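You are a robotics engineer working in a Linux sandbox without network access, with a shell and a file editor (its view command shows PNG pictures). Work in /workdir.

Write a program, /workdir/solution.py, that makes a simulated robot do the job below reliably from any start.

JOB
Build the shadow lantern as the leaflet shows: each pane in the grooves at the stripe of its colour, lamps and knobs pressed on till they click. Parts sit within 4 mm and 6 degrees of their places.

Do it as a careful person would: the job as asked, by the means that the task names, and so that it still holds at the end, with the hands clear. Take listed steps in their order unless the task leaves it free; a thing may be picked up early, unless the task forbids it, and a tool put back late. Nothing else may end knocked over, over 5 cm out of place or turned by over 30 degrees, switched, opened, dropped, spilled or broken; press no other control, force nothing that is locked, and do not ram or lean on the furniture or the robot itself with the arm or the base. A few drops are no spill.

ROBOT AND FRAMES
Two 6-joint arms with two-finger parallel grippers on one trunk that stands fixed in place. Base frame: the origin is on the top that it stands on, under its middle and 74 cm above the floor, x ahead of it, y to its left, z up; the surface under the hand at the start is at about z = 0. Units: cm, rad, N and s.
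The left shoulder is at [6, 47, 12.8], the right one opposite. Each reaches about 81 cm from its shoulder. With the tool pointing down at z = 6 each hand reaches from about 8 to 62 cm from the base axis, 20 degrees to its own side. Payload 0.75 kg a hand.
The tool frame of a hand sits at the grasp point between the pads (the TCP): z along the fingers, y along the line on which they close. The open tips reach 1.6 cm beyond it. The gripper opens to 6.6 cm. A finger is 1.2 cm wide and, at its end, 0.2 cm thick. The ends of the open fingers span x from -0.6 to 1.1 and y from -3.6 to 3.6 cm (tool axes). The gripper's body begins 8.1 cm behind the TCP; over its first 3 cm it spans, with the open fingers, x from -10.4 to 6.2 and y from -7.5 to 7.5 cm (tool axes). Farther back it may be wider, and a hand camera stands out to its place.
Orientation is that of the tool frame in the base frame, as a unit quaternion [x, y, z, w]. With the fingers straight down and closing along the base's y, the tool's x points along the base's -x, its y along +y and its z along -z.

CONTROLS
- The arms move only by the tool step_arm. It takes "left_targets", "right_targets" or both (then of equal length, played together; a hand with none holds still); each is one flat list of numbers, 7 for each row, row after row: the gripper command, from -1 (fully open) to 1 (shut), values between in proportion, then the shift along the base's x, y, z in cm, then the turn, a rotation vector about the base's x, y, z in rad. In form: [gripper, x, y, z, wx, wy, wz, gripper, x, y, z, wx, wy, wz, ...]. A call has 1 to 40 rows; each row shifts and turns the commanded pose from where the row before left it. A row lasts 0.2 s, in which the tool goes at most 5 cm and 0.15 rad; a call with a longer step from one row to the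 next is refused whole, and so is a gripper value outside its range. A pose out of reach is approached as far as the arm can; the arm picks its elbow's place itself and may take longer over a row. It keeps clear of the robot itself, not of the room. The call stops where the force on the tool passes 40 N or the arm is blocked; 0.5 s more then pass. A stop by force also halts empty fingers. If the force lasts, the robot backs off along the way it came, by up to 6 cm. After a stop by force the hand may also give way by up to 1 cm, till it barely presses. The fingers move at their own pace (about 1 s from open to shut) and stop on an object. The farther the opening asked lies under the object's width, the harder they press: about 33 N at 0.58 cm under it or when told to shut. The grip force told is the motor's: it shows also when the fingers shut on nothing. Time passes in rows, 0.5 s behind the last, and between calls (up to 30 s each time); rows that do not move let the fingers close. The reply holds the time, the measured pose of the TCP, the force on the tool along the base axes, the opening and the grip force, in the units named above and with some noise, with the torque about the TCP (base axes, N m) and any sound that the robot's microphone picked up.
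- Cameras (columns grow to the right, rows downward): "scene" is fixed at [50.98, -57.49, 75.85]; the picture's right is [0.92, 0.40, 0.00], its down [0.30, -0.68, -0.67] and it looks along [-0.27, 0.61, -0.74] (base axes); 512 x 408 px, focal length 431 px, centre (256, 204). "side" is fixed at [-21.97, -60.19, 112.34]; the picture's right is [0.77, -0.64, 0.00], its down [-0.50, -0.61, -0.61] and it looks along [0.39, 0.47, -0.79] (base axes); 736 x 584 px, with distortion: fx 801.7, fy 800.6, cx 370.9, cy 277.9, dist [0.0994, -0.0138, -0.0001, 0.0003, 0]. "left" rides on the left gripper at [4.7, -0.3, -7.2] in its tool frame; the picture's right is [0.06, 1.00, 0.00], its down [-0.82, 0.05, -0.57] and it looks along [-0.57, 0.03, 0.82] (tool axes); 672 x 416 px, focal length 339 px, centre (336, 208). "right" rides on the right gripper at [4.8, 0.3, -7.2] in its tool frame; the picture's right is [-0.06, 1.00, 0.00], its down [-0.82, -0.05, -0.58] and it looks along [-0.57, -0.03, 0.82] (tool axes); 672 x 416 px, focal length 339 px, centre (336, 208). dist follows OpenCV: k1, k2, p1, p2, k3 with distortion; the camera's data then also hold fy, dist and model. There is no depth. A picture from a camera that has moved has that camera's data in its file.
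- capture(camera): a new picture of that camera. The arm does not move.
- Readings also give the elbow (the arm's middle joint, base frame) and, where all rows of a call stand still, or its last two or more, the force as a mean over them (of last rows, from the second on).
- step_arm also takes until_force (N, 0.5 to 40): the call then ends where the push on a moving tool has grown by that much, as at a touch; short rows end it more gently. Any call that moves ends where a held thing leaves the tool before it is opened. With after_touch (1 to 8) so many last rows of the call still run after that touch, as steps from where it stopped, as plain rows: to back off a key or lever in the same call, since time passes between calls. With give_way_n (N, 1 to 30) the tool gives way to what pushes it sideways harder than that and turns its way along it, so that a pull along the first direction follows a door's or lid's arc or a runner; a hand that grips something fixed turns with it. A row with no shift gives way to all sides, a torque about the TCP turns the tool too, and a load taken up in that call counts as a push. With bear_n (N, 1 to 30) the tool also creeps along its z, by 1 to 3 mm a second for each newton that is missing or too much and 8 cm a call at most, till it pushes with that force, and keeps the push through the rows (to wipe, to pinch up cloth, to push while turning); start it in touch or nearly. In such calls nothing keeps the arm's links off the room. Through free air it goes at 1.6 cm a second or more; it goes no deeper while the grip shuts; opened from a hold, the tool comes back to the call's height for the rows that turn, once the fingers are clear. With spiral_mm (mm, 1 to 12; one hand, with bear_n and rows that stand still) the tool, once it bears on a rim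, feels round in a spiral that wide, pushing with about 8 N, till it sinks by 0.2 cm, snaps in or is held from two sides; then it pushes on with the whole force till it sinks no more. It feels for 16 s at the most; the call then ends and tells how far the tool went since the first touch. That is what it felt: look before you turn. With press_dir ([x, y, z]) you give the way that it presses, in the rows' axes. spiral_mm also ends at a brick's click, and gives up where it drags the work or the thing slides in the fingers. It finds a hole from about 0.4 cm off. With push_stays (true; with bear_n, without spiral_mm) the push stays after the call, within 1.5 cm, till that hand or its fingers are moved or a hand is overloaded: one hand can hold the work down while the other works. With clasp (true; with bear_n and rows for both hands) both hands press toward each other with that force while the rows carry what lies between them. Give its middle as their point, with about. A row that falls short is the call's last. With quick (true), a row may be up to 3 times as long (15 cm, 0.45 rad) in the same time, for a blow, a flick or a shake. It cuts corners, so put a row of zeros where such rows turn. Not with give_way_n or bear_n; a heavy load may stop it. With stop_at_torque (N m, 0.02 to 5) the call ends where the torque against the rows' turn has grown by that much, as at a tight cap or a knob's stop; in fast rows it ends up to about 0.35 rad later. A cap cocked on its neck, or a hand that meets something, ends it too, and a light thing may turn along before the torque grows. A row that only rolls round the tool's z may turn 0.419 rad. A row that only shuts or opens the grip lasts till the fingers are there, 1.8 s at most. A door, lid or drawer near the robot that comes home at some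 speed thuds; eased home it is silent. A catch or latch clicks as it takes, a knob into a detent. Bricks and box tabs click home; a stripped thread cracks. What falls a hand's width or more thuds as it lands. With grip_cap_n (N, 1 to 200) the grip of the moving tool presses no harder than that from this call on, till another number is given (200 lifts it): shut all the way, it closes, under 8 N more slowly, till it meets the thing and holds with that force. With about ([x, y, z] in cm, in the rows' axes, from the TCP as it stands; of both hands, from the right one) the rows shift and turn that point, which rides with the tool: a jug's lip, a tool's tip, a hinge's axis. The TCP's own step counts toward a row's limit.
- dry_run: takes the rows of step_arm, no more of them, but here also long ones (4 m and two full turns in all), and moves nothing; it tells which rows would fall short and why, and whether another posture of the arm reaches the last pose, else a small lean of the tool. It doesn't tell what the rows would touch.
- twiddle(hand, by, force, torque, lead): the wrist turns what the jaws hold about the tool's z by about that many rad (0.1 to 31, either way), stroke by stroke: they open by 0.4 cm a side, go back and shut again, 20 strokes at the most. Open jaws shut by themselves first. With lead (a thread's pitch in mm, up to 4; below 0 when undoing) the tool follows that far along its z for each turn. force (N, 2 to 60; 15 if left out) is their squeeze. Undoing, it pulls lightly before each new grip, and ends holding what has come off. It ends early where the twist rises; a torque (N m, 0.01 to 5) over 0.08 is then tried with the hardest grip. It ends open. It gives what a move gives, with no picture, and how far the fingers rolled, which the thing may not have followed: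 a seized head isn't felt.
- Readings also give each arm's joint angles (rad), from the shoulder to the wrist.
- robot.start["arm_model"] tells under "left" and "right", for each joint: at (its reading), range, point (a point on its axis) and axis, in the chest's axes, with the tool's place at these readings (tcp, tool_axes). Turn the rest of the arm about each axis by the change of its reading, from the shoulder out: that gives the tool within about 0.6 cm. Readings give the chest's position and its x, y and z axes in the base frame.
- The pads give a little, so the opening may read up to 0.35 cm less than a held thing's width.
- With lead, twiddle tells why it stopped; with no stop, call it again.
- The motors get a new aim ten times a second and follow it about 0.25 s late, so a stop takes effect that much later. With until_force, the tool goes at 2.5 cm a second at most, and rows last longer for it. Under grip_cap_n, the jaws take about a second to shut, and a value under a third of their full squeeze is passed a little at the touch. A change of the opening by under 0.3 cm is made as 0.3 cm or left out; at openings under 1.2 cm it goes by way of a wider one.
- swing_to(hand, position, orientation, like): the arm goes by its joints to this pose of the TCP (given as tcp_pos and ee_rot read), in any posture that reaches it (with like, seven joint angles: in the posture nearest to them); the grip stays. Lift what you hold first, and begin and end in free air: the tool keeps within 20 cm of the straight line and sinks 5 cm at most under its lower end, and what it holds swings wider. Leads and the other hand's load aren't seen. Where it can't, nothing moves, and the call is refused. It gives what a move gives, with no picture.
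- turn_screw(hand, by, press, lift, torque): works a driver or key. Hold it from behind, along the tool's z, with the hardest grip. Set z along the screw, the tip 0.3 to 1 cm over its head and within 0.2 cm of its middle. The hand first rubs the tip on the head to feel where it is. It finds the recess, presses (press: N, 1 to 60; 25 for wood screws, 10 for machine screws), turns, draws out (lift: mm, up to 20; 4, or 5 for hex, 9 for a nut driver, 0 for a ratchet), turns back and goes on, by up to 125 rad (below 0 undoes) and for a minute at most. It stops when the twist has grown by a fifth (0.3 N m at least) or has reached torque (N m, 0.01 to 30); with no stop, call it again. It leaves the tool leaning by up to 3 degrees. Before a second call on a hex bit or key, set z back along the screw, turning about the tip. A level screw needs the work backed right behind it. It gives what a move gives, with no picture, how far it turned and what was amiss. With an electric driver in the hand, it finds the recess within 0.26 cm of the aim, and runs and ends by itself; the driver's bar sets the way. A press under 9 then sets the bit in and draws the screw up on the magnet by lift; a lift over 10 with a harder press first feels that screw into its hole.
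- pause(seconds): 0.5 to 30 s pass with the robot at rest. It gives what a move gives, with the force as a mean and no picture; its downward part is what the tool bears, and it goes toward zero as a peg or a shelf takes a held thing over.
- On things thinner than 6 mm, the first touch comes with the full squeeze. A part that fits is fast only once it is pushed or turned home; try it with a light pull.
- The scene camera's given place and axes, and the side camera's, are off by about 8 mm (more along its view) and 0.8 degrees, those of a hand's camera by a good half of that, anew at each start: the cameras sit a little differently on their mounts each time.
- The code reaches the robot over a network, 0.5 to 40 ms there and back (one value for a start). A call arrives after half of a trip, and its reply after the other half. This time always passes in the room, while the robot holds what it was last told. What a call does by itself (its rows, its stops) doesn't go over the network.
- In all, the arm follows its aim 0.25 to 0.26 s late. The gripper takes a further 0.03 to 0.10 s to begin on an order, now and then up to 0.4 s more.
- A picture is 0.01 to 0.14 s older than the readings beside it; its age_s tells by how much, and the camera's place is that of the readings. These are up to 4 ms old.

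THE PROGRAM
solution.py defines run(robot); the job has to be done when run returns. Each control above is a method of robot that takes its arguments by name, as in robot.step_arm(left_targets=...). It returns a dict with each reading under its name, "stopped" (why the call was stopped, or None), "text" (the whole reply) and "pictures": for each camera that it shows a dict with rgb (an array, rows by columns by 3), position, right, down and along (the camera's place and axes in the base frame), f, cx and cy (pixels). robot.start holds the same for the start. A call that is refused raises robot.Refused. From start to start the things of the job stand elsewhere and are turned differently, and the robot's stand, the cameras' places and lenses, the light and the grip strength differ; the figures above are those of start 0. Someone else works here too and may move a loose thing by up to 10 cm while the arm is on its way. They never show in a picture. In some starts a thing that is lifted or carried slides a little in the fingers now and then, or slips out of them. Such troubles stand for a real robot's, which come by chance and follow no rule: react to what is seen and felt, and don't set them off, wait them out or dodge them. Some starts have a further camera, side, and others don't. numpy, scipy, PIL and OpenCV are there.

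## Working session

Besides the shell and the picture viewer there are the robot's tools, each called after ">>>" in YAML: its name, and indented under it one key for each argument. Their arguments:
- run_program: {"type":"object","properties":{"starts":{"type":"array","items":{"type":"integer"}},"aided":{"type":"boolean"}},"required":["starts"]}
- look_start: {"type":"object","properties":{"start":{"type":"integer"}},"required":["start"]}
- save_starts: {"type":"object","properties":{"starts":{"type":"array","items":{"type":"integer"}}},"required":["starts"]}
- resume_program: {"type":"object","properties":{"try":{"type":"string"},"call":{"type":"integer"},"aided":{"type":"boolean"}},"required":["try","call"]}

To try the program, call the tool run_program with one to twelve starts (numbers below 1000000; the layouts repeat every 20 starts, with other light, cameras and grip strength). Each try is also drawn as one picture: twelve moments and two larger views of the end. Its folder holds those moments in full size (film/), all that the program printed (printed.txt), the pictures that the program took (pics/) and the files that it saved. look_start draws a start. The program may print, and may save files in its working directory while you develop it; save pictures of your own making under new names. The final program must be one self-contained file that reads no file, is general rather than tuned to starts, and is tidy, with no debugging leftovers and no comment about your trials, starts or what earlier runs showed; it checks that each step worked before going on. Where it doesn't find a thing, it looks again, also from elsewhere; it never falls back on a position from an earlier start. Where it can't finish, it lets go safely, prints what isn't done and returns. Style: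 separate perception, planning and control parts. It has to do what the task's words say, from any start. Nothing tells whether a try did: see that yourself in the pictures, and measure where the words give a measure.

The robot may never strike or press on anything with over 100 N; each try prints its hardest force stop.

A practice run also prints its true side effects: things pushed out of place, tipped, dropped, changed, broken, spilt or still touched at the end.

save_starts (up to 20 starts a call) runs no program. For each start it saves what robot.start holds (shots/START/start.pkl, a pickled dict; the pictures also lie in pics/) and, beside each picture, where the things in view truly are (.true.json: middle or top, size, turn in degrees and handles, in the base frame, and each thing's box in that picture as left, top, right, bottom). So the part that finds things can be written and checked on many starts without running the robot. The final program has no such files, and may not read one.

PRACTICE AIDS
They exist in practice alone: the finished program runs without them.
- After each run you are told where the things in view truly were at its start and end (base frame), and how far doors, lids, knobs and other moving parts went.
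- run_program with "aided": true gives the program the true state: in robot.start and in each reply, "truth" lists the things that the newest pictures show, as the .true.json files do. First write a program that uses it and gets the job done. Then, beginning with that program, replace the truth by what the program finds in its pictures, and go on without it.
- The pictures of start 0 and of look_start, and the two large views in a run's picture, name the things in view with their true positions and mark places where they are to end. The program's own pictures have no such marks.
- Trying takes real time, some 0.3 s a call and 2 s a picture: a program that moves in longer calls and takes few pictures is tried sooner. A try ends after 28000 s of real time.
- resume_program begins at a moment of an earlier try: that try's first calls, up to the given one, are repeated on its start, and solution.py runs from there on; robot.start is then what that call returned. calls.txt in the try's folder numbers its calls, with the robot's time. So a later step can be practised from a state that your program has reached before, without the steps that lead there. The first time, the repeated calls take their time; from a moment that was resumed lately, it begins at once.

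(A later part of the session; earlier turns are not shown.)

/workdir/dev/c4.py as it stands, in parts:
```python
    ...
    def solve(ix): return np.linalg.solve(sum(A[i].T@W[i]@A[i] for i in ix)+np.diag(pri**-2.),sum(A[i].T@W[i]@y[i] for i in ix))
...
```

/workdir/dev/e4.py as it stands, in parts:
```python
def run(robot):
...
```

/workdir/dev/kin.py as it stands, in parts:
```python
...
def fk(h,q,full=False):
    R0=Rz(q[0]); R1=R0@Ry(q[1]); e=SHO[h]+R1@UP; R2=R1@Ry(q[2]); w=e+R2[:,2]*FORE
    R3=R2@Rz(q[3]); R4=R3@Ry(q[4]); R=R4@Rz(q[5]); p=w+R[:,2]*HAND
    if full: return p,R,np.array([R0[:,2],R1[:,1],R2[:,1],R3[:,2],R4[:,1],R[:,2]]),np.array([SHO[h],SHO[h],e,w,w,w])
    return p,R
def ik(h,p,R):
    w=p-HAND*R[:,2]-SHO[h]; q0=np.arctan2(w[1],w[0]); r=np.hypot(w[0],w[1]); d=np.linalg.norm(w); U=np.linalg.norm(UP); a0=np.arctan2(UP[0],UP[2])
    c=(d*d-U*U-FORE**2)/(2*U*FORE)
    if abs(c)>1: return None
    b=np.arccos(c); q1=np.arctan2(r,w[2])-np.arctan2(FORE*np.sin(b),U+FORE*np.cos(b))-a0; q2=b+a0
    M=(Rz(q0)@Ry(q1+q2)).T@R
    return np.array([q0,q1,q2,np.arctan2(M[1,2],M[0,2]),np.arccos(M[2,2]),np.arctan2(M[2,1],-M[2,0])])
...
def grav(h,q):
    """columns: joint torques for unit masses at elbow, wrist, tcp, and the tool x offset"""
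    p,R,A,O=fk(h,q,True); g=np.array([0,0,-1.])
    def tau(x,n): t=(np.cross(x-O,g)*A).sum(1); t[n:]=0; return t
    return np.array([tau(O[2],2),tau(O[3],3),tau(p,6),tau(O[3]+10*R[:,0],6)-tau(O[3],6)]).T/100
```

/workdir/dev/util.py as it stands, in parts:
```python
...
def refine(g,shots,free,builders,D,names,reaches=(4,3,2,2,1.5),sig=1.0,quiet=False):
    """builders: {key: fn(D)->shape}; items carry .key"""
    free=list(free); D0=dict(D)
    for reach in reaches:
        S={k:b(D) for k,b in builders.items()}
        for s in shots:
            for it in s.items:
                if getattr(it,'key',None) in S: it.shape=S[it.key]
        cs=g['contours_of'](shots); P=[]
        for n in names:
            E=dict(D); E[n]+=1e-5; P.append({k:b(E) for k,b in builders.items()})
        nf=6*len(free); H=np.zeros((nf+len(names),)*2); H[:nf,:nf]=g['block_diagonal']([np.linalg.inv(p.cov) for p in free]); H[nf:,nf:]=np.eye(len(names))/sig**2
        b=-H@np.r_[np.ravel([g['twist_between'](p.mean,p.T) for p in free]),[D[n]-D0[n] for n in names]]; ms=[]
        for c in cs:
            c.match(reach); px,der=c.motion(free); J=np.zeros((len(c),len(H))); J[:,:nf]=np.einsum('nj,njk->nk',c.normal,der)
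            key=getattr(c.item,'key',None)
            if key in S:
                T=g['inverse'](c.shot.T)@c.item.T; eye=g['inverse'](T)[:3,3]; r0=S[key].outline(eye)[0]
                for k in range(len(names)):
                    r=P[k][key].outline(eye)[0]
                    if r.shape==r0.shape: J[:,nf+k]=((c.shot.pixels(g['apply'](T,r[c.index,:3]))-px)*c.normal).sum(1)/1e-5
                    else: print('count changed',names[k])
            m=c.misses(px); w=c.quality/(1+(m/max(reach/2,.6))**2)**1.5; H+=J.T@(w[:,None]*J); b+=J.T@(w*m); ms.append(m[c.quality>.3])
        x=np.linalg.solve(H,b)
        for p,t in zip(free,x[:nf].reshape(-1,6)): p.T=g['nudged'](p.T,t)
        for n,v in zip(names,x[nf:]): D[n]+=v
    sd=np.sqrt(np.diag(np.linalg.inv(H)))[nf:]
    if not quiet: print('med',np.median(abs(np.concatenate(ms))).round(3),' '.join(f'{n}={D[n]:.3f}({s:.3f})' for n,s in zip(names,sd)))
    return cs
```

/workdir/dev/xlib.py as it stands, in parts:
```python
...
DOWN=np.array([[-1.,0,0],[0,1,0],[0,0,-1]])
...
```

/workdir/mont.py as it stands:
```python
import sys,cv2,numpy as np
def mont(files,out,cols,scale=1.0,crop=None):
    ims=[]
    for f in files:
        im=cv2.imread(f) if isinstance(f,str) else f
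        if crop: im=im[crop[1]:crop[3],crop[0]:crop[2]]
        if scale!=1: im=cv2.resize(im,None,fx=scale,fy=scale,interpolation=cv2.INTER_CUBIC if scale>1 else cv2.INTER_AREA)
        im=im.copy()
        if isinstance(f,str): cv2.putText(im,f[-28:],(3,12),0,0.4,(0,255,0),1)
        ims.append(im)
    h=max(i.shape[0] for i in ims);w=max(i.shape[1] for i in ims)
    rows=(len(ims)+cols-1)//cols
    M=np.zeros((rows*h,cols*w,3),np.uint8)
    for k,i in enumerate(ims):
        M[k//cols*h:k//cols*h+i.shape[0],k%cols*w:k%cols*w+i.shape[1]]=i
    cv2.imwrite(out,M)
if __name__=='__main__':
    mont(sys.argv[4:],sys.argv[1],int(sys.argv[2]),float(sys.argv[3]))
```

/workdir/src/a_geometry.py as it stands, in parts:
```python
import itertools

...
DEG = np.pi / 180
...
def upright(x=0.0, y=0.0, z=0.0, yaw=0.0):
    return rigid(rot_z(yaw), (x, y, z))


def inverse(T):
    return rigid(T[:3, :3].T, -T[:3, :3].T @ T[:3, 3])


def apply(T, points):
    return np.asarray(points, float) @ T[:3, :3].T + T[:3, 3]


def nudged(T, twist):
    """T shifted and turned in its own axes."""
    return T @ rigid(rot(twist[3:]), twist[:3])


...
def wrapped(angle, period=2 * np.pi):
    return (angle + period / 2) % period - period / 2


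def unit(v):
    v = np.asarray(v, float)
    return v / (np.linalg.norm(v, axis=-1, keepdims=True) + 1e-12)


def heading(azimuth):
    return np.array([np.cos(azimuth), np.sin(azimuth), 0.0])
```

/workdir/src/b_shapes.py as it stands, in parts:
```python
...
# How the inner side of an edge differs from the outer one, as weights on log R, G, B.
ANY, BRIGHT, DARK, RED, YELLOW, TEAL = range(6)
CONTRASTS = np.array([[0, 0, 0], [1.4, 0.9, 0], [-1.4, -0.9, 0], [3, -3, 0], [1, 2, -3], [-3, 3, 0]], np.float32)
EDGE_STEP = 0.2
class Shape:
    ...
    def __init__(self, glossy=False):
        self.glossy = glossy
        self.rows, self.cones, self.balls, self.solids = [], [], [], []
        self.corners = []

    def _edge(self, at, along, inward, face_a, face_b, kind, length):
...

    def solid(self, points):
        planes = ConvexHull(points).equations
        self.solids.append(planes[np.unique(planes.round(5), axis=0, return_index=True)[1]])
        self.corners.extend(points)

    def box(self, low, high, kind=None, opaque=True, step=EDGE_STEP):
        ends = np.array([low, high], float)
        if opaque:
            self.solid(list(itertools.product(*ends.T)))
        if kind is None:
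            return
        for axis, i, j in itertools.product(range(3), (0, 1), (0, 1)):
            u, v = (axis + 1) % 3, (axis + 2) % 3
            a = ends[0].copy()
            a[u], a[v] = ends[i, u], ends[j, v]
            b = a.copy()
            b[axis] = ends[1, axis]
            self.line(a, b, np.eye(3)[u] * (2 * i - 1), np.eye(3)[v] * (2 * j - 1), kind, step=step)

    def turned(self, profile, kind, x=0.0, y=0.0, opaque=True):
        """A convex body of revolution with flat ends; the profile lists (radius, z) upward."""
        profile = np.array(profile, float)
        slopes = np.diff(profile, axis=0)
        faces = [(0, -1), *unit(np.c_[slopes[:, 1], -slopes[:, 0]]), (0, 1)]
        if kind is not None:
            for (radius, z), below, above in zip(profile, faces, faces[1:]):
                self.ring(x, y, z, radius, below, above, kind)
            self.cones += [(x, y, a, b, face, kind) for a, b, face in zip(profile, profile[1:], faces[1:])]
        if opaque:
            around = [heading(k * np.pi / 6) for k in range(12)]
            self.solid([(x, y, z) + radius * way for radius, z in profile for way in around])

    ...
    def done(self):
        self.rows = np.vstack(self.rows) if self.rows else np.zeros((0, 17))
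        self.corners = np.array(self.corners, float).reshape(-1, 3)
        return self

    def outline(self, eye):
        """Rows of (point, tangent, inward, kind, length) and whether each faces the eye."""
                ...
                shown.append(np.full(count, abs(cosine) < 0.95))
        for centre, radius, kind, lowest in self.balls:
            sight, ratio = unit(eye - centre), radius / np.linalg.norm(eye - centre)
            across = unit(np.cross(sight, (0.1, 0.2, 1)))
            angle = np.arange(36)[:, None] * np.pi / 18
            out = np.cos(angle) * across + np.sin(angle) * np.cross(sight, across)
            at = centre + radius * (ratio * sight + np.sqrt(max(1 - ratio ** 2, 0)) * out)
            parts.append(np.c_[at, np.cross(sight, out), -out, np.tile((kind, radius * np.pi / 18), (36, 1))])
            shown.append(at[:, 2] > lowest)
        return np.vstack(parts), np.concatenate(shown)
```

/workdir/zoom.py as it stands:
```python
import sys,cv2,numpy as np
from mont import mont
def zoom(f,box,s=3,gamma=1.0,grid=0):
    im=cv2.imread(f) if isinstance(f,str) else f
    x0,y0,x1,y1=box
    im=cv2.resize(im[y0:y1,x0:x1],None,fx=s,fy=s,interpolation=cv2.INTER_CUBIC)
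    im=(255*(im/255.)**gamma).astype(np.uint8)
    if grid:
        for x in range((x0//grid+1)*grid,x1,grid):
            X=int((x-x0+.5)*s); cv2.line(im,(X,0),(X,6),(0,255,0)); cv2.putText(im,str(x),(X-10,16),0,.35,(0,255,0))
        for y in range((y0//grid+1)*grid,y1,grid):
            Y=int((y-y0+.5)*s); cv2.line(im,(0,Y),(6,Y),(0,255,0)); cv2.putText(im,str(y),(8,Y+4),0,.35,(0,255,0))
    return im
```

>>> run_program:
  starts: [0,7,11]
  aided: true

```text
start 0: the program crashed; ended at 275 s after 292 calls; force stops 0; side effects: none; picture: runs/007_start0/film.png
truly, at the start (base frame, cm): lantern base middle [31.1, -4.4, 1.9], turned 171.0 degrees; bamboo spindle middle [37.0, -34.5, 7.2], turned -90.0 degrees; picture drum middle [28.0, -34.5, 3.9], turned -90.0 degrees; vane wheel middle [19.0, -33.5, 1.7], turned -90.0 degrees; lantern post middle [39.5, 25.0, 8.2], turned -90.0 degrees; lantern post middle [39.5, 20.0, 8.2], turned -90.0 degrees; lantern post middle [39.5, 15.0, 8.2], turned -90.0 degrees; lantern post middle [39.5, 10.0, 8.2], turned -90.0 degrees; red lantern pane middle [24.9, -23.0, 6.1], turned -90.0 degrees; yellow lantern pane middle [29.9, -23.0, 6.1], turned -90.0 degrees; red lantern pane middle [34.9, -23.0, 6.1], turned -90.0 degrees; yellow lantern pane middle [39.9, -23.0, 6.1], turned -90.0 degrees; lantern top frame middle [24.5, 12.8, 1.6], turned -90.0 degrees; little lamp middle [18.0, -19.0, 1.8], turned -90.0 degrees; little lamp middle [18.0, -23.5, 1.8], turned -90.0 degrees; gold knob middle [18.5, 26.0, 1.7], turned -90.0 degrees
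truly, at the end (base frame, cm): lantern base middle [31.1, -4.4, 1.9], turned 171.0 degrees; bamboo spindle middle [37.0, -34.5, 7.2], turned -90.0 degrees; picture drum middle [28.0, -34.5, 3.9], turned -90.0 degrees; vane wheel middle [19.0, -33.5, 1.7], turned -90.0 degrees; lantern post middle [39.5, 25.0, 8.2], turned -90.0 degrees; lantern post middle [39.5, 20.0, 8.2], turned -90.0 degrees; lantern post middle [39.5, 15.0, 8.2], turned -90.0 degrees; lantern post middle [39.5, 10.0, 8.2], turned -90.0 degrees; red lantern pane middle [24.9, -23.0, 6.1], turned -90.0 degrees; yellow lantern pane middle [29.9, -23.0, 6.1], turned -90.0 degrees; red lantern pane middle [34.9, -23.0, 6.1], turned -90.0 degrees; yellow lantern pane middle [39.9, -23.0, 6.1], turned -90.0 degrees; lantern top frame middle [24.5, 12.8, 1.6], turned -90.0 degrees; little lamp middle [18.0, -19.0, 1.8], turned -90.0 degrees; little lamp middle [18.0, -23.5, 1.8], turned -90.0 degrees; gold knob middle [18.5, 26.0, 1.7], turned -90.0 degrees
Traceback (most recent call last):
  File "solution.py", line 104, in run
    rows([Q+a*d for a in amp],f'dith{mode}')
    ~~~~^^^^^^^^^^^^^^^^^^^^^^^^^^^^^^^^^^^^
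  File "solution.py", line 84, in rows
    r=robot.step_arm(right_targets=[float(x) for x in out]); st['r']=r
Refused: row 2 steps farther than a row can; nothing moved

start 7: the program crashed; ended at 267 s after 292 calls; force stops 0; side effects: none; picture: runs/007_start7/film.png
truly, at the start (base frame, cm): lantern base middle [25.9, -4.1, 1.9], turned -85.0 degrees; bamboo spindle middle [37.0, -34.5, 7.2], turned -90.0 degrees; picture drum middle [28.0, -34.5, 3.9], turned -90.0 degrees; vane wheel middle [19.0, -33.5, 1.7], turned -90.0 degrees; lantern post middle [39.5, 25.0, 8.2], turned -90.0 degrees; lantern post middle [39.5, 20.0, 8.2], turned -90.0 degrees; lantern post middle [39.5, 15.0, 8.2], turned -90.0 degrees; lantern post middle [39.5, 10.0, 8.2], turned -90.0 degrees; red lantern pane middle [24.9, -23.0, 6.1], turned -90.0 degrees; yellow lantern pane middle [29.9, -23.0, 6.1], turned -90.0 degrees; red lantern pane middle [34.9, -23.0, 6.1], turned -90.0 degrees; yellow lantern pane middle [39.9, -23.0, 6.1], turned -90.0 degrees; lantern top frame middle [24.5, 12.8, 1.6], turned -90.0 degrees; little lamp middle [18.0, -19.0, 1.8], turned -90.0 degrees; little lamp middle [18.0, -23.5, 1.8], turned -90.0 degrees; gold knob middle [18.5, 26.0, 1.7], turned -90.0 degrees
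truly, at the end (base frame, cm): lantern base middle [25.9, -4.1, 1.9], turned -85.0 degrees; bamboo spindle middle [37.0, -34.5, 7.2], turned -90.0 degrees; picture drum middle [28.0, -34.5, 3.9], turned -90.0 degrees; vane wheel middle [19.0, -33.5, 1.7], turned -90.0 degrees; lantern post middle [39.5, 25.0, 8.2], turned -90.0 degrees; lantern post middle [39.5, 20.0, 8.2], turned -90.0 degrees; lantern post middle [39.5, 15.0, 8.2], turned -90.0 degrees; lantern post middle [39.5, 10.0, 8.2], turned -90.0 degrees; red lantern pane middle [24.9, -23.0, 6.1], turned -90.0 degrees; yellow lantern pane middle [29.9, -23.0, 6.1], turned -90.0 degrees; red lantern pane middle [34.9, -23.0, 6.1], turned -90.0 degrees; yellow lantern pane middle [39.9, -23.0, 6.1], turned -90.0 degrees; lantern top frame middle [24.5, 12.8, 1.6], turned -90.0 degrees; little lamp middle [18.0, -19.0, 1.8], turned -90.0 degrees; little lamp middle [18.0, -23.5, 1.8], turned -90.0 degrees; gold knob middle [18.5, 26.0, 1.7], turned -90.0 degrees
Traceback (most recent call last):
  File "solution.py", line 104, in run
    rows([Q+a*d for a in amp],f'dith{mode}')
    ~~~~^^^^^^^^^^^^^^^^^^^^^^^^^^^^^^^^^^^^
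  File "solution.py", line 84, in rows
    r=robot.step_arm(right_targets=[float(x) for x in out]); st['r']=r
Refused: row 2 steps farther than a row can; nothing moved

start 11: the program crashed; ended at 268 s after 292 calls; force stops 0; side effects: none; picture: runs/007_start11/film.png
truly, at the start (base frame, cm): lantern base middle [22.1, -0.6, 1.9], turned -98.0 degrees; bamboo spindle middle [36.3, -30.2, 7.2], turned -92.0 degrees; picture drum middle [27.3, -30.0, 3.9], turned -92.0 degrees; vane wheel middle [18.3, -28.7, 1.7], turned -92.0 degrees; lantern post middle [39.4, 29.5, 8.2], turned -92.0 degrees; lantern post middle [39.1, 24.5, 8.2], turned -92.0 degrees; lantern post middle [38.9, 19.5, 8.2], turned -92.0 degrees; lantern post middle [38.7, 14.5, 8.2], turned -92.0 degrees; red lantern pane middle [24.5, -18.4, 6.1], turned -92.0 degrees; yellow lantern pane middle [29.5, -18.5, 6.1], turned -92.0 degrees; red lantern pane middle [34.5, -18.6, 6.1], turned -92.0 degrees; yellow lantern pane middle [39.5, -18.8, 6.1], turned -92.0 degrees; lantern top frame middle [23.8, 17.9, 1.6], turned -92.0 degrees; little lamp middle [17.7, -14.2, 1.8], turned -92.0 degrees; little lamp middle [17.6, -18.7, 1.8], turned -92.0 degrees; gold knob middle [18.4, 31.4, 1.7], turned -92.0 degrees
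truly, at the end (base frame, cm): lantern base middle [22.1, -0.6, 1.9], turned -98.0 degrees; bamboo spindle middle [36.3, -30.2, 7.2], turned -92.0 degrees; picture drum middle [27.3, -30.0, 3.9], turned -92.0 degrees; vane wheel middle [18.3, -28.7, 1.7], turned -92.0 degrees; lantern post middle [39.4, 29.5, 8.2], turned -92.0 degrees; lantern post middle [39.1, 24.5, 8.2], turned -92.0 degrees; lantern post middle [38.9, 19.5, 8.2], turned -92.0 degrees; lantern post middle [38.7, 14.5, 8.2], turned -92.0 degrees; red lantern pane middle [24.5, -18.4, 6.1], turned -92.0 degrees; yellow lantern pane middle [29.5, -18.5, 6.1], turned -92.0 degrees; red lantern pane middle [34.5, -18.6, 6.1], turned -92.0 degrees; yellow lantern pane middle [39.5, -18.8, 6.1], turned -92.0 degrees; lantern top frame middle [23.8, 17.9, 1.6], turned -92.0 degrees; little lamp middle [17.7, -14.2, 1.8], turned -92.0 degrees; little lamp middle [17.6, -18.7, 1.8], turned -92.0 degrees; gold knob middle [18.4, 31.4, 1.7], turned -92.0 degrees
Traceback (most recent call last):
  File "solution.py", line 104, in run
    rows([Q+a*d for a in amp],f'dith{mode}')
    ~~~~^^^^^^^^^^^^^^^^^^^^^^^^^^^^^^^^^^^^
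  File "solution.py", line 84, in rows
    r=robot.step_arm(right_targets=[float(x) for x in out]); st['r']=r
Refused: row 2 steps farther than a row can; nothing moved
```

```bash
cd /workdir && cat > dev/a4.py <<'E'
from util import *; import kin
from scipy.spatial.transform import Rotation as Rot
h='right'
for s in(0,7,11):
    L=pickle.load(open(f'runs/007_start{s}/log.pkl','rb'))
    rd=lambda r:kin.ik(h,np.array(r[h+'_tcp_pos']),Rot.from_quat(r[h+'_ee_rot']).as_matrix())
    for j in range(6):
        rows=[(c,r) for t,c,r in L if t in(f'up{j}',f'dn{j}')]
        if s!=11: 
            e=np.array([1000*(rd(r)[j]-rd(rows[0][1])[j]) for c,r in rows]); print(s,j,' '.join(f'{x:.1f}' for x in e[:20]),'|',' '.join(f'{1000*(c[j]-rd(r)[j]):.1f}' for c,r in rows[19:]))
    for tag in('plain','dith0','dith1'):
        P=np.array([r[h+'_tcp_pos'] for t,c,r in L if t==tag]); E=np.array([c-rd(r) for t,c,r in L if t==tag])*1000
        print(s,tag,'pos sd mm',10*P.std(0),'q mean',E.mean(0).round(1),'sd',E.std(0).round(1))
E
python3 dev/a4.py
```

```text
0 0 0.0 0.4 0.6 1.0 2.3 2.9 6.0 6.0 6.0 5.9 7.3 7.3 8.4 8.4 10.4 10.5 10.5 11.7 11.7 15.0 | -0.2 -2.7 -3.4 -2.1 -5.1 -3.7 -5.6 -6.9 -3.9 -3.2 -2.6 -3.7 -4.1 -3.2 -0.9
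0 1 0.0 0.0 0.0 0.4 0.5 0.5 0.5 0.7 -0.2 -0.1 -0.1 0.3 1.3 1.4 1.4 0.9 1.0 0.6 2.3 9.2 | -0.3 -2.6 -5.1 -6.5 -9.7 -11.4 -13.1 -17.0 -19.5 -20.8 -21.7 -22.8 -22.8 -18.2 -20.5
0 2 0.0 4.5 4.6 4.7 5.7 5.7 6.3 6.3 6.9 7.4 7.4 9.3 9.6 10.4 11.0 11.5 12.3 12.7 13.2 14.0 | 15.7 12.8 9.0 7.1 6.6 5.2 4.0 9.9 8.6 7.0 6.9 8.7 7.6 8.8 6.8
0 3 0.0 0.7 0.7 0.7 0.6 0.6 0.6 5.4 3.4 3.3 3.3 3.2 3.2 3.2 3.3 3.3 3.3 3.2 3.2 3.1 | 8.6 5.0 2.6 -3.6 -3.0 -2.6 -0.6 -3.1 -6.2 0.4 -3.1 -5.6 -8.1 -3.2 -5.7
0 4 0.0 0.4 -3.3 -2.9 -2.6 -2.6 -3.3 -3.3 -3.3 -3.4 -3.4 -3.8 -3.8 -3.9 10.8 11.5 8.3 8.6 9.0 9.0 | -29.9 -32.4 -35.2 -38.1 -35.8 -37.0 -38.8 -38.2 -41.1 -44.0 -31.2 -33.7 -36.6 -39.1 -37.2
0 5 0.0 0.0 -0.0 -0.0 -0.0 -0.0 2.0 2.0 2.0 1.4 1.3 1.3 8.1 8.1 4.9 5.2 7.0 6.7 6.8 6.8 | 12.9 10.3 7.8 5.4 2.9 5.2 2.7 0.4 -2.2 -4.7 0.2 8.8 6.3 9.4 6.2
0 plain pos sd mm [1.461 1.842 6.315] q mean [  0.5  -1.3   7.7  -1.8 -37.3   8. ] sd [ 3.3 12.3  9.1  4.5  5.6  4.7]
0 dith0 pos sd mm [0.484 0.515 1.134] q mean [  1.9  -0.8  11.6  -0.9 -35.3   9.3] sd [1.1 2.1 3.  1.5 2.9 2.4]
0 dith1 pos sd mm [0.57  0.573 1.236] q mean [  2.5  -0.8  15.4  -0.  -36.2   9. ] sd [1.7 2.7 2.5 1.8 2.5 4.1]
7 0 0.0 1.8 1.8 1.6 1.7 1.7 2.7 4.1 4.4 5.4 5.5 5.5 5.5 5.5 7.3 7.3 7.3 8.7 7.8 10.2 | 3.1 -0.6 -3.6 -1.3 -1.7 -1.6 -0.1 -0.5 -0.1 -0.8 -1.8 0.3 -1.8 -3.7 -3.1
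7 1 0.0 0.0 -0.2 -0.2 -0.3 -0.6 0.2 -0.0 0.1 0.8 0.4 2.0 2.1 2.1 2.2 2.2 1.7 6.0 6.3 6.4 | 4.4 1.8 0.1 -2.3 -4.9 -6.6 -9.9 -11.5 -14.2 -16.9 -19.3 -22.2 -23.1 -24.1 -18.8
7 2 0.0 0.4 -0.4 2.9 3.4 3.1 3.7 2.1 2.4 2.4 3.0 3.0 4.1 4.9 5.3 8.8 9.4 10.0 10.4 11.1 | 24.3 21.3 18.7 16.5 14.9 16.4 15.1 12.7 13.1 15.2 14.0 12.5 11.8 9.5 15.6
7 3 0.0 0.7 0.7 -0.7 3.1 3.1 3.1 3.0 2.3 2.2 5.2 8.7 8.7 8.7 8.7 8.7 8.7 8.7 8.6 8.4 | 3.4 3.2 0.7 -4.0 -6.6 -8.3 -4.3 -5.2 -7.7 -5.9 -5.2 -7.8 -10.3 -3.8 -6.4
7 4 0.0 0.0 0.4 0.3 0.6 0.6 0.2 -0.5 -0.6 7.5 10.5 10.9 11.2 11.5 10.4 10.4 8.2 10.3 10.3 10.6 | -33.4 -35.9 -38.7 -41.6 -42.8 -45.5 -42.9 -45.8 -48.2 -49.6 -40.8 -43.1 -45.6 -48.5 -47.6
7 5 0.0 0.0 0.0 10.2 9.9 10.0 10.0 10.0 11.0 11.5 11.5 11.5 10.4 10.6 10.6 10.6 10.6 10.6 21.5 21.5 | 3.8 1.2 7.3 4.8 2.3 8.2 5.7 3.2 6.4 4.5 2.0 -4.1 0.7 7.3 4.7
7 plain pos sd mm [1.197 1.495 5.916] q mean [  0.9  -1.   14.3  -1.4 -43.1   7.2] sd [ 2.6 11.6  7.7  3.7  4.5  4.8]
7 dith0 pos sd mm [0.438 0.526 0.864] q mean [  1.6  -2.1  18.7   0.4 -43.    4.6] sd [1.  1.7 3.2 2.3 2.4 2.5]
7 dith1 pos sd mm [0.223 0.659 1.096] q mean [  1.6  -1.7  22.7   1.5 -42.5   6.2] sd [1.  2.1 3.  1.4 2.5 2.3]
11 plain pos sd mm [1.492 1.735 6.174] q mean [  0.8  -2.1  13.9  -4.4 -41.6   7.8] sd [ 3.6 12.1  8.8  4.2  4.   4.4]
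11 dith0 pos sd mm [0.735 1.181 0.709] q mean [  2.1  -1.7  20.3  -2.9 -42.9   7.3] sd [2.4 3.7 5.2 1.4 2.9 3.3]
11 dith1 pos sd mm [0.543 1.072 0.866] q mean [  2.1  -0.6  19.7  -2.1 -40.    7.1] sd [2.3 3.3 3.7 2.9 1.9 3.2]
```

```bash
cd /workdir && cat > dev/a5.py <<'E'
from util import *; import kin
from scipy.spatial.transform import Rotation as Rot
from xlib import DOWN
rows=[]
for run in('004_start16','005_start4','006_start2','006_start7','006_start11'):
  L=pickle.load(open(f'runs/{run}/log.pkl','rb')); s=pickle.load(open(f'shots/{run.split("start")[1]}/start.pkl','rb'))
  for h in('left','right'):
    R0=Rot.from_quat(s[h+'_ee_rot']).as_matrix(); pc=None; D=[]
    for tag,r,cmd in L:
        if not tag.startswith('go') or tag in('gosmall','gowait'): continue
        p,R=cmd[h][0],cmd[h][1]@R0.T@DOWN
        if pc is not None and np.linalg.norm(p-pc[0])>1 and 'out of reach' not in r['text']:
            c=kin.ik(h,p,R); cb=kin.ik(h,p+.1*(pc[0]-p),Rot.from_rotvec(.1*Rot.from_matrix(pc[1]@R.T).as_rotvec()).as_matrix()@R)
            q=kin.ik(h,np.array(r[h+'_tcp_pos']),Rot.from_quat(r[h+'_ee_rot']).as_matrix())
            if c is not None and cb is not None: D.append((q,c-q,c-cb))
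        pc=(p,R)
    if len(D)<15: continue
    print(run,h,len(D))
    for j in range(6):
        sel=[d for d in D if abs(d[2][j])>.003 and abs(d[1][j])<.08]
        def f(q,v):
            G=kin.grav(h,q); p,R,A,O=kin.fk(h,q,True)
            return [1,np.sign(v[j])]+([np.cos(q[0]),np.sin(q[0])][:0] if j==0 else [G[j,1],G[j,2]-G[j,1]] if j<3 else [G[j,2],G[j,3]] if j<5 else [G[j,3]])
        A=np.array([f(d[0],d[2]) for d in sel]); y=np.array([d[1][j] for d in sel])*1000
        x=np.linalg.solve(A.T@A+1e-5*np.eye(A.shape[1]),A.T@y); print('  ',j,x.round(1),'rms',(y-A@x).std().round(1),'mean',y.mean().round(1))
E
python3 dev/a5.py
```

```text
004_start16 right 19
   0 [4.1 3.6] rms 4.5 mean 4.4
   1 [ -4.2  12.2 -19.7 -58.9] rms 5.1 mean -8.3
   2 [-73.7  11.2 267.8  81.3] rms 4.0 mean 3.6
   3 [   1.6    4.2 -143.9  -28.3] rms 2.3 mean -0.2
   4 [ -41.2    8.2  -64.4 -333.2] rms 2.9 mean -13.2
   5 [   9.     6.7 -787.7] rms 6.5 mean 7.2
005_start4 left 17
   0 [2.8 3.3] rms 3.9 mean 2.6
   1 [ 11.3  11.7 -61.3  66. ] rms 4.1 mean 0.0
   2 [  0.4  10.5  26.3 -67.6] rms 6.4 mean 2.7
   3 [  -1.9    6.8 -253.5 -101.2] rms 6.1 mean -3.2
   4 [-13.3   5.9 -66.   11.6] rms 5.6 mean -14.7
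   5 [  -5.3   11.9 3793.5] rms 9.8 mean 0.9
005_start4 right 25
   0 [-1.6  0.2] rms 10.0 mean -1.7
   1 [-19.2   7.2  47.9 232.7] rms 13.2 mean 1.1
   2 [-167.2   10.4  654.8  132.2] rms 8.1 mean 23.8
   3 [  -3.8   -1.  -636.1  -16.1] rms 8.9 mean 1.6
   4 [ -30.1    6.8 -195.1   92.1] rms 9.1 mean -41.1
   5 [ -1.5  10.1 123.3] rms 18.7 mean -1.2
006_start2 left 22
   0 [-2.1 -0.1] rms 3.1 mean -2.2
   1 [ 14.7  13.7 -79.6  57.2] rms 6.5 mean -15.5
   2 [ 111.     7.8 -299.4 -157.9] rms 9.1 mean 18.8
   3 [  0.8   4.5  -2.7 -15. ] rms 2.2 mean -0.1
   4 [-16.4   3.4 -31.2 118.5] rms 4.4 mean -24.2
   5 [ -7.    6.2 301.1] rms 4.5 mean -3.8
006_start2 right 23
   0 [1.2 0.8] rms 6.5 mean 1.3
   1 [  7.6   9.9 -37.5  58.7] rms 4.6 mean -4.1
   2 [ 122.6    7.  -352.   -85.4] rms 6.7 mean 15.8
   3 [  -6.1    0.2 -122.   -65.5] rms 3.8 mean -3.4
   4 [-17.1   4.  -32.3 128.4] rms 4.5 mean -26.2
   5 [  7.3  -0.  296.1] rms 7.2 mean 5.3
006_start7 left 22
   0 [-1.7  1.1] rms 3.6 mean -1.6
   1 [ 10.   13.5 -70.3 111.7] rms 3.6 mean -17.7
   2 [ 293.3    8.6 -906.2 -250.9] rms 8.0 mean 19.7
   3 [  1.1   3.4 -32.3 -15. ] rms 3.1 mean -0.2
   4 [ -9.6   4.3   5.2 177.4] rms 4.7 mean -22.1
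   5 [ -5.4   3.2 397.6] rms 4.4 mean -2.4
006_start7 right 23
   0 [1.4 1.5] rms 2.9 mean 1.6
   1 [ -9.8   8.2   6.4 144.4] rms 5.0 mean -5.1
   2 [ 35.3   8.2 -53.6 -26.4] rms 6.2 mean 17.9
   3 [  -3.5    1.7 -102.5  -17.9] rms 3.4 mean -1.9
   4 [ -20.4    4.2 -100.7  106.3] rms 3.9 mean -28.9
   5 [  5.1   3.9 302. ] rms 3.9 mean 4.1
006_start11 left 22
   0 [-0.5  2.8] rms 3.5 mean -0.2
   1 [ 12.   11.7 -61.  -54.8] rms 6.7 mean -11.8
   2 [  305.2     4.6 -1003.2    87. ] rms 10.9 mean 6.8
   3 [ -0.7   3.  -35.3   0.2] rms 3.2 mean -1.4
   4 [ -14.7    1.7 -165.8   -3.7] rms 7.7 mean -15.3
   5 [ -3.4   5.5 256.7] rms 5.8 mean -1.0
006_start11 right 23
   0 [2.2 0.2] rms 4.0 mean 2.2
   1 [  6.1  13.4 -37.2 110. ] rms 3.9 mean -7.3
   2 [ 105.7   10.4 -295.8  -99.8] rms 6.9 mean 16.8
   3 [ -5.4   2.2 -79.2 -10.9] rms 2.8 mean -3.6
   4 [-21.2   5.8 -19.   92.4] rms 5.5 mean -27.9
   5 [  6.3   2.4 311.2] rms 5.4 mean 4.9
```

```bash
cd /workdir && mkdir -p old && cp -r src old/src1 && python3 - <<'E'
s=open('src/b_shapes.py').read()
s=s.replace('''ANY, BRIGHT, DARK, RED, YELLOW, TEAL = range(6)
CONTRASTS = np.array([[0, 0, 0], [1.4, 0.9, 0], [-1.4, -0.9, 0], [3, -3, 0], [1, 2, -3], [-3, 3, 0]], np.float32)''','''ANY, BRIGHT, DARK, RED, YELLOW, WARM = range(6)
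CONTRASTS = np.array([[0, 0, 0], [1.4, 0.9, 0], [-1.4, -0.9, 0], [3, -3, 0], [1, 2, -3], [3, 0, -3]], np.float32)''')
s=s.replace('''        self.rows, self.cones, self.balls, self.solids = [], [], [], []
        self.corners = []
''','''        self.rows, self.cones, self.balls, self.solids = [], [], [], []
''')
a=s.index('    def solid('); b=s.index('    def box(')
s=s[:a]+'''    def solid(self, points):
        self.solids.append(Solid(points))

'''+s[b:]
s=s.replace("around = [heading(k * np.pi / 6) for k in range(12)]","around = [1.04 * heading(k * np.pi / 4) for k in range(8)]")
s=s.replace('''        self.corners = np.array(self.corners, float).reshape(-1, 3)
''','''        self.corners = np.vstack([solid.corners for solid in self.solids])
        self.hull = Hull.of(self.solids)
''')
s=s.replace('''            shown.append(at[:, 2] > lowest)''','''            shown.append(at[:, 2] > lowest)''')
open('src/b_shapes.py','w').write(s)
s=open('src/a_geometry.py').read()
s=s.rstrip()+'''


def adjoint(T):
    """Turns a twist in T's own axes into the same motion in its parent's."""
    R, (x, y, z) = T[:3, :3], T[:3, 3]
    return np.block([[R, np.array([[0, -z, y], [z, 0, -x], [-y, x, 0]]) @ R], [np.zeros((3, 3)), R]])


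class Solid:
    """The convex hull of up to 24 points."""

    def __init__(self, points):
        hull = ConvexHull(np.array(points, float))
        self.corners = hull.points[hull.vertices]
        self.planes = hull.equations[np.unique(hull.equations.round(5), axis=0, return_index=True)[1]]
        on = np.abs(self.corners @ self.planes[:, :3].T + self.planes[:, 3]) < 1e-4
        ends = np.argwhere(np.triu(on.astype(int) @ on.T >= 2, 1))
        edges = self.corners[ends[:, 0]] - self.corners[ends[:, 1]]
        self.edges = self._distinct(edges[np.argsort(-np.linalg.norm(edges, axis=1))], 5)
        self.normals = self._distinct(self.planes[:, :3], 9)

    @staticmethod
    def _distinct(ways, count):
        ways = unit(ways)
        return np.resize(ways[~np.triu(np.abs(ways @ ways.T) > 0.999, 1).any(0)], (count, 3))


class Hull:
    """Several solids, stacked for distance queries."""

    def __init__(self, corners, normals, edges):
        self.corners, self.normals, self.edges = corners, normals, edges
        self.low, self.high = corners.min(1), corners.max(1)

    @classmethod
    def of(cls, solids):
        return cls(np.array([np.resize(s.corners, (24, 3)) for s in solids]),
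                   np.array([s.normals for s in solids]), np.array([s.edges for s in solids]))

    @classmethod
    def joined(cls, hulls):
        return cls(*(np.concatenate([getattr(h, name) for h in hulls]) for name in ("corners", "normals", "edges")))

    def at(self, T):
        return Hull(apply(T, self.corners), self.normals @ T[:3, :3].T, self.edges @ T[:3, :3].T)

    def distance(self, other, limit):
        """The gap to another hull by separating axes; gaps over the limit read as the limit."""
        apart = np.maximum(self.low[:, None] - other.high, other.low - self.high[:, None])
        i, j = np.nonzero(apart.max(2) < limit)
        if not len(i):
            return limit
        skew = np.cross(self.edges[i][:, :, None], other.edges[j][:, None]).reshape(len(i), -1, 3)
        axes = np.concatenate([self.normals[i], other.normals[j], unit(skew + 1e-9)], 1).transpose(0, 2, 1)
        a, b = self.corners[i] @ axes, other.corners[j] @ axes
        gaps = np.maximum(a.min(1) - b.max(1), b.min(1) - a.max(1)).max(1)
        return min(limit, np.maximum(gaps, np.linalg.norm(apart[i, j].clip(0), axis=1) - 9 * (gaps < 0)).min())


'''
open('src/a_geometry.py','w').write(s)
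E
cat > src/d_fitting.py <<'E'


# ======================================================================================
# Perception 3: one joint belief about all poses, corrected by the edges in pictures
# ======================================================================================

class Pose:
    """A link in a chain of rigid transforms."""

    def __init__(self, T):
        self.T = self.mean = T


def composed(chain):
    T = np.eye(4)
    for pose in chain:
        T = T @ pose.T
    return T


def spread(shift, rise, lean, turn):
    """Standard deviations for a pose whose z is upright: cm, cm, degrees, degrees."""
    return np.array([shift, shift, rise, lean * DEG, lean * DEG, turn * DEG])


class Belief:
    """The uncertain poses, with the joint covariance of their twists."""

    def __init__(self):
        self.poses, self.cov = [], np.zeros((0, 0))

    def _span(self, pose):
        return 6 * self.poses.index(pose) + np.arange(6)

    def add(self, T, deviations):
        self.poses.append(Pose(T))
        self.cov = np.pad(self.cov, (0, 6))
        self.loosen(self.poses[-1], deviations)
        return self.poses[-1]

    def drop(self, pose):
        if pose in self.poses:
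            span = self._span(pose)
            self.cov = np.delete(np.delete(self.cov, span, 0), span, 1)
            self.poses.remove(pose)

    def loosen(self, pose, deviations):
        span = self._span(pose)
        self.cov[span, span] += np.square(deviations)

    def sensitivity(self, viewer, chain):
        """How a chain's end moves against a viewer's, in its own axes, with all the twists."""
        result = np.zeros((6, len(self.cov)))
        from_world = inverse(composed(chain))
        for poses, sign in ((chain, 1), (viewer, -1)):
            T = from_world
            for pose in poses:
                T = T @ pose.T
                if pose in self.poses:
                    result[:, self._span(pose)] += sign * adjoint(T)
        return result

    def try_out(self, twists):
        for pose, twist in zip(self.poses, np.reshape(twists, (-1, 6))):
            pose.T = nudged(pose.mean, twist)

    def revert(self):
        for pose in self.poses:
            pose.T = pose.mean

    def accept(self, fit):
        self.try_out(fit.twists)
        self.cov = self.informed(fit.information)
        for pose in self.poses:
            pose.mean = pose.T

    def informed(self, information):
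        cov = np.linalg.solve(np.eye(len(self.cov)) + self.cov @ information, self.cov)
        return (cov + cov.T) / 2


class Item:
    """A shape at the end of a chain of poses. It is fitted, or it only hides others."""

    def __init__(self, shape, chain, fitted=True, margin=0.1):
        self.shape, self.chain, self.fitted, self.margin = shape, tuple(chain), fitted, margin

    @property
    def T(self):
        return composed(self.chain)


class Shot:
    """A picture, the chain of poses that leads to its camera, and the items it may show."""

    def __init__(self, picture, chain, items=()):
        self.rgb = None
        if "rgb" in picture:
            self.rgb = np.asarray(picture["rgb"], np.float32)
            self.log = np.log(cv2.GaussianBlur(self.rgb, (0, 0), 1.3) + 14)
        self.focal, self.centre = picture["f"], np.array([picture["cx"], picture["cy"]]) - 0.5
        self.size = 2 * self.centre + 1
        self.chain, self.items = tuple(chain), list(items)
        self.freeze()

    def freeze(self):
        """Notes where the camera and the items are by the present poses."""
        self.T = composed(self.chain)
        self.placed = {item: inverse(self.T) @ item.T for item in self.items}

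    def pixels(self, seen):
        return seen[..., :2] / np.maximum(seen[..., 2:], 1e-3) * self.focal + self.centre

    def project(self, points):
        return self.pixels(apply(inverse(self.T), points))

    def inside(self, pixels, border=3):
        return ((pixels > border) & (pixels < self.size - 1 - border)).all(-1)

    def hidden(self, seen, owner=None):
        """Which of these points, in the camera's frame, lie behind some item."""
        result, ways = np.zeros(len(seen), bool), unit(seen)
        for item, T in self.placed.items():
            low, high = item.shape.hull.low.min(0), item.shape.hull.high.max(0)
            middle, bound = apply(T, (low + high) / 2), np.linalg.norm(high - low) / 2 + item.margin
            near = np.flatnonzero(~result & (middle @ middle - (ways @ middle) ** 2 < bound ** 2))
            rays, eye = seen[near] @ T[:3, :3], -T[:3, 3] @ T[:3, :3]
            for solid in item.shape.solids if len(near) else ():
                planes = solid.planes
                room = (-0.05 if item is owner else item.margin) - planes[:, 3] - planes[:, :3] @ eye
                speed = rays @ planes[:, :3].T + 1e-12
                when = room / speed
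                enter = np.where(speed < 0, when, 0).max(1)
                result[near[enter < np.where(speed > 0, when, 1).min(1).clip(max=1)]] = True
        return result


def sample(image, points):
    points = np.asarray(points, np.float32)
    return cv2.remap(image, points[..., 0], points[..., 1], cv2.INTER_LINEAR, borderMode=cv2.BORDER_REPLICATE)


class Contour:
    """The visible edge points of one item in one shot, and where the picture has them."""

    BIAS = np.array([0.35, 0.15, 0.15])  # px, common to all points: across the edges, rightward, downward

    def __init__(self, shot, item, gap=3.5, framed=True):
        self.shot, self.item = shot, item
        T = shot.placed[item]
        rows, shown = item.shape.outline(inverse(T)[:3, 3])
        seen = apply(T, rows[:, :3])
        pixel = shot.pixels(seen)
        along, inward = (shot.pixels(seen + 0.01 * rows[:, k:k + 3] @ T[:3, :3].T) - pixel for k in (3, 6))
        length = np.linalg.norm(along, axis=1) * 100 * rows[:, 10]
        index = np.flatnonzero(shown & (seen[:, 2] > 2) & (shot.inside(pixel) | (not framed)))
        index = index[np.diff(np.cumsum(np.minimum(length[index], gap)) // gap, prepend=0) > 0]
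        self.index = index = index[~shot.hidden(seen[index], item)]
        self.points, self.kind = rows[index, :3], rows[index, 9].astype(int)
        self.pixel, self.along = pixel[index], unit(along[index])
        normal = self.along[:, ::-1] * (1, -1)
        self.normal = normal * np.sign((normal * inward[index]).sum(1, keepdims=True) + 1e-12)
        self.target, self.quality = self.pixel, np.zeros(len(index))

    def __len__(self):
        return len(self.index)

    def contrast(self, inner, outer):
        """How well the log colours on both sides suit each point's kind, from -1 to 1."""
        change = inner - outer
        signed = (change @ CONTRASTS[self.kind][:, :, None])[..., 0]
        signed[self.kind == ANY] = 2 * np.linalg.norm(change[self.kind == ANY], axis=-1)
        return np.tanh(signed * 1.5)

    def support(self, at, span):
        """The contrast found with the points at these pixels, given as points x trials x 2."""
        normal = span * self.normal[:, None]
        return self.contrast(sample(self.shot.log, at + normal), sample(self.shot.log, at - normal))

    def match(self, reach):
        """Finds the best edge across each point, within about reach pixels."""
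        steps = np.arange(-np.ceil(reach) - 4, np.ceil(reach) + 5)
        across = self.pixel[:, None] + steps[:, None] * self.normal[:, None]
        colour = sum(sample(self.shot.rgb, across + k * self.along[:, None]) for k in (-1.5, -0.5, 0.5, 1.5)) / 4
        slope = np.linalg.norm(colour[:, 2:] - colour[:, :-2], axis=2) / 2
        before, peak, after = slope[:, :-2], slope[:, 1:-1], slope[:, 2:]
        log = np.log(colour + 14)
        quality = self.contrast(log[:, 3:-1] + log[:, 4:], log[:, 1:-3] + log[:, :-4]).clip(0)
        quality *= (peak >= before) & (peak > after)
        quality *= np.clip((peak - 2) / 5, 0, 1)
        place = steps[2:-2] + 0.5 * (before - after) / np.minimum(before - 2 * peak + after, -1e-6)
        best = (quality * np.sqrt(peak) * np.exp(-np.minimum((place / reach) ** 2, 30))).argmax(1)
        rows = np.arange(len(best))
        self.quality = quality[rows, best]
        self.target = self.pixel + (place[rows, best] * (self.quality > 0))[:, None] * self.normal

    def flow(self):
        """The derivatives of the points' pixels by the item's twist."""
        T = self.shot.placed[self.item]
        seen = apply(T, self.points)
        lens = np.zeros((len(seen), 2, 3))
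        lens[:, 0, 0] = lens[:, 1, 1] = 1
        lens[:, :, 2] = -seen[:, :2] / seen[:, 2:]
        lens = lens @ T[:3, :3] * (self.shot.focal / seen[:, 2, None, None])
        return np.concatenate([lens, np.cross(self.points[:, None], lens)], 2)

    def misses(self):
        return ((self.target - self.shot.pixels(apply(self.shot.placed[self.item], self.points))) * self.normal).sum(1)

    def evidence(self, weight):
        """The information on the item's twist and the pull on it, less what a bias would explain."""
        slope = np.c_[np.einsum("nj,njk->nk", self.normal, self.flow()), np.ones(len(self)), self.normal]
        both = slope.T @ (weight[:, None] * np.c_[slope, self.misses()])
        both = both[:6] - both[:6, 6:9] @ np.linalg.solve(both[6:, 6:9] + np.diag(self.BIAS ** -2), both[6:])
        return both[:, :6], both[:, 9]

    def hits(self):
        """For each point, how surely the picture has its edge where the fit puts it."""
        return np.minimum(self.quality * 2, 1) * (np.abs(self.misses()) < 1.4)


def contours_of(shots, gap=3.5):
    for shot in shots:
        shot.freeze()
    found = [Contour(shot, item, gap) for shot in shots for item in shot.items if item.fitted]
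    return [contour for contour in found if len(contour) > 3]


class Fit:
    """Finds the twists that lay the items' edges on those in the shots; the belief stays as it is."""

    def __init__(self, belief, shots, reaches=(6, 3.5, 2, 1.5), twists=None):
        self.twists = np.zeros(len(belief.cov)) if twists is None else twists
        belief.try_out(self.twists)
        for reach in reaches:
            self.contours = contours_of(shots)
            links = [belief.sensitivity(c.shot.chain, c.item.chain) for c in self.contours]
            for contour in self.contours:
                contour.match(reach)
            for scale in (reach, reach / 2, max(reach / 3, 0.6)):
                self._step(belief, links, scale)
                for shot in shots:
                    shot.freeze()
        self.hits = [contour.hits() for contour in self.contours]
        self.score = sum(hits.sum() for hits in self.hits) - self.strain
        belief.revert()

    def _step(self, belief, links, scale):
        count = len(self.twists)
        self.information, pull = np.zeros((count, count)), np.zeros(count)
        for contour, link in zip(self.contours, links):
            weight = contour.quality / (1 + (contour.misses() / scale) ** 2) ** 1.5 / max(scale, 0.8) ** 2
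            information, push = contour.evidence(weight)
            self.information += link.T @ information @ link
            pull += link.T @ push
        force = np.linalg.solve(np.eye(count) + self.information @ belief.cov, pull + self.information @ self.twists)
        self.twists = belief.cov @ force
        self.strain = force @ self.twists
        belief.try_out(self.twists)

    def share(self, *items):
        """The share of these items' visible edge points that were found, and their count."""
        hits = np.concatenate([[]] + [h for c, h in zip(self.contours, self.hits) if c.item in items or not items])
        return (hits.mean() if len(hits) else 0.0), len(hits)


def search(belief, shots, keep=3, twists=None, cov=None):
    """Like Fit, but first sweeps the poses over all that the belief allows."""
    twists = np.zeros(len(belief.cov)) if twists is None else twists
    belief.try_out(twists)
    contours = contours_of(shots, gap=8)
    if not contours:
        return Fit(belief, shots, (1.5,), twists)
    values, vectors = np.linalg.eigh(belief.cov if cov is None else cov)
    root = vectors * np.sqrt(values.clip(0))
    flows = [c.flow() @ (belief.sensitivity(c.shot.chain, c.item.chain) @ root) for c in contours]
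    across = np.concatenate([np.einsum("nj,njk->nk", c.normal, flow) for c, flow in zip(contours, flows)])
    _, sizes, ways = np.linalg.svd(across / np.sqrt(len(across)), full_matrices=False)
    sizes, ways = sizes[:4], ways[:4]
    pitch = 2.2
    while np.prod(2 * (3 * sizes // pitch) + 1) > 9000:
        pitch *= 1.1
    grid = [np.arange(-(3 * size // pitch), 3 * size // pitch + 1) * pitch / max(size, 1e-6) for size in sizes]
    trials = np.array(list(itertools.product(*grid)))
    trials = trials[np.linalg.norm(trials, axis=1) < 3.3]
    support = -0.5 * np.square(trials).sum(1)
    for contour, flow in zip(contours, flows):
        at = contour.pixel[:, None] + (flow @ ways.T @ trials.T).transpose(0, 2, 1)
        support += (contour.support(at, max(2, pitch * 0.7)) * contour.shot.inside(at, 0)).sum(0)
    fits = []
    while len(fits) < keep and np.isfinite(support.max()):
        k = support.argmax()
        fits.append(Fit(belief, shots, (max(5, pitch * 1.5), 3), twists + root @ (ways.T @ trials[k])))
        taken = np.linalg.norm((trials - trials[k]) * sizes, axis=1) < 2.2 * pitch
        support[taken | (support < 0.7 * support[k])] = -np.inf
    return Fit(belief, shots, (3, 2, 1.5), max(fits, key=lambda fit: fit.score).twists)


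def sweep(shots, shape, level, period, area, pitch):
    """Where in the area an upright shape may stand, by the shots' edges: (x, y, yaw), the best first."""
    reach = np.linalg.norm(shape.corners[:, :2], axis=1).max()
    yaws = np.linspace(0, period, int(period * reach / pitch / 1.3) + 1, endpoint=False)
    tile = int(8 / pitch)
    xs, ys = (low + pitch * np.arange(-((low - high) // (pitch * tile)) * tile) for low, high in area)
    votes, counts, most = np.zeros((2, len(xs), len(ys), len(yaws))), 0, 1
    votes, counts = votes
    for shot in shots:
        shot.freeze()
        rows, columns = np.mgrid[0:shot.size[1]:4, 0:shot.size[0]:4]
        rays = np.dstack([(np.dstack([columns, rows]) - shot.centre) / shot.focal, np.ones(rows.shape)])
        clear = ~shot.hidden(rays.reshape(-1, 3) * 14).reshape(rows.shape)
        clear = np.pad(clear[1:-1, 1:-1], 1).astype(np.float32)
        alone = copy.copy(shot)
        for i, j in itertools.product(range(0, len(xs), tile), range(0, len(ys), tile)):
            spots = np.array(list(itertools.product(xs[i:i + tile], ys[j:j + tile], [level])))
            middle = spots.mean(0)
            depth = apply(inverse(shot.T), middle)[2]
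            if not 8 < depth < 60 or not shot.inside(shot.project(middle), -(4 + reach / 2) * shot.focal / depth):
                continue
            shifts = ((spots - middle) @ shot.T[:3, :3]).astype(np.float32)
            for k, yaw in enumerate(yaws):
                item = Item(shape, [Pose(upright(*middle, yaw))])
                alone.items = [item]
                alone.freeze()
                contour = Contour(alone, item, max(0.25, reach / 6) * shot.focal / depth, framed=False)
                if len(contour) < 4:
                    continue
                at = shot.pixels(apply(alone.placed[item], contour.points).astype(np.float32)[:, None] + shifts)
                shown = sample(clear, at / 4)
                support = contour.support(at, max(2.0, 0.7 * pitch * shot.focal / depth))
                votes[i:i + tile, j:j + tile, k] += (support * shown).mean(0).reshape(tile, tile)
                counts[i:i + tile, j:j + tile, k] += shown.mean(0).reshape(tile, tile)
    score = votes / (counts + 0.6)
    for _ in range(12):
        i, j, k = np.unravel_index(score.argmax(), score.shape)
        if score[i, j, k] < 0.15:
            return
        yield xs[i], ys[j], yaws[k], score[i, j, k]
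        near = np.hypot(*np.meshgrid(xs - xs[i], ys - ys[j], indexing="ij")) < max(1.0, reach / 4)
        score[near[:, :, None] & (np.abs(wrapped(yaws - yaws[k], period or 1)) < 15 * DEG)] = 0
E
sed -i 's/^import itertools/import copy\nimport heapq\nimport itertools/' src/a_geometry.py
sed -i 's/    votes, counts, most = np.zeros((2, len(xs), len(ys), len(yaws))), 0, 1/    votes, counts = np.zeros((2, len(xs), len(ys), len(yaws)))/; /^    votes, counts = votes$/d' src/d_fitting.py
python3 - <<'E'
import sys; sys.path[:0]=['/workdir/dev']
from util import *
mont([f'/workdir/shots/{k}/pics/000_scene.png' for k in range(20)],'/workdir/v/a.png',5,.78)
E
```

```text
(no output)
```

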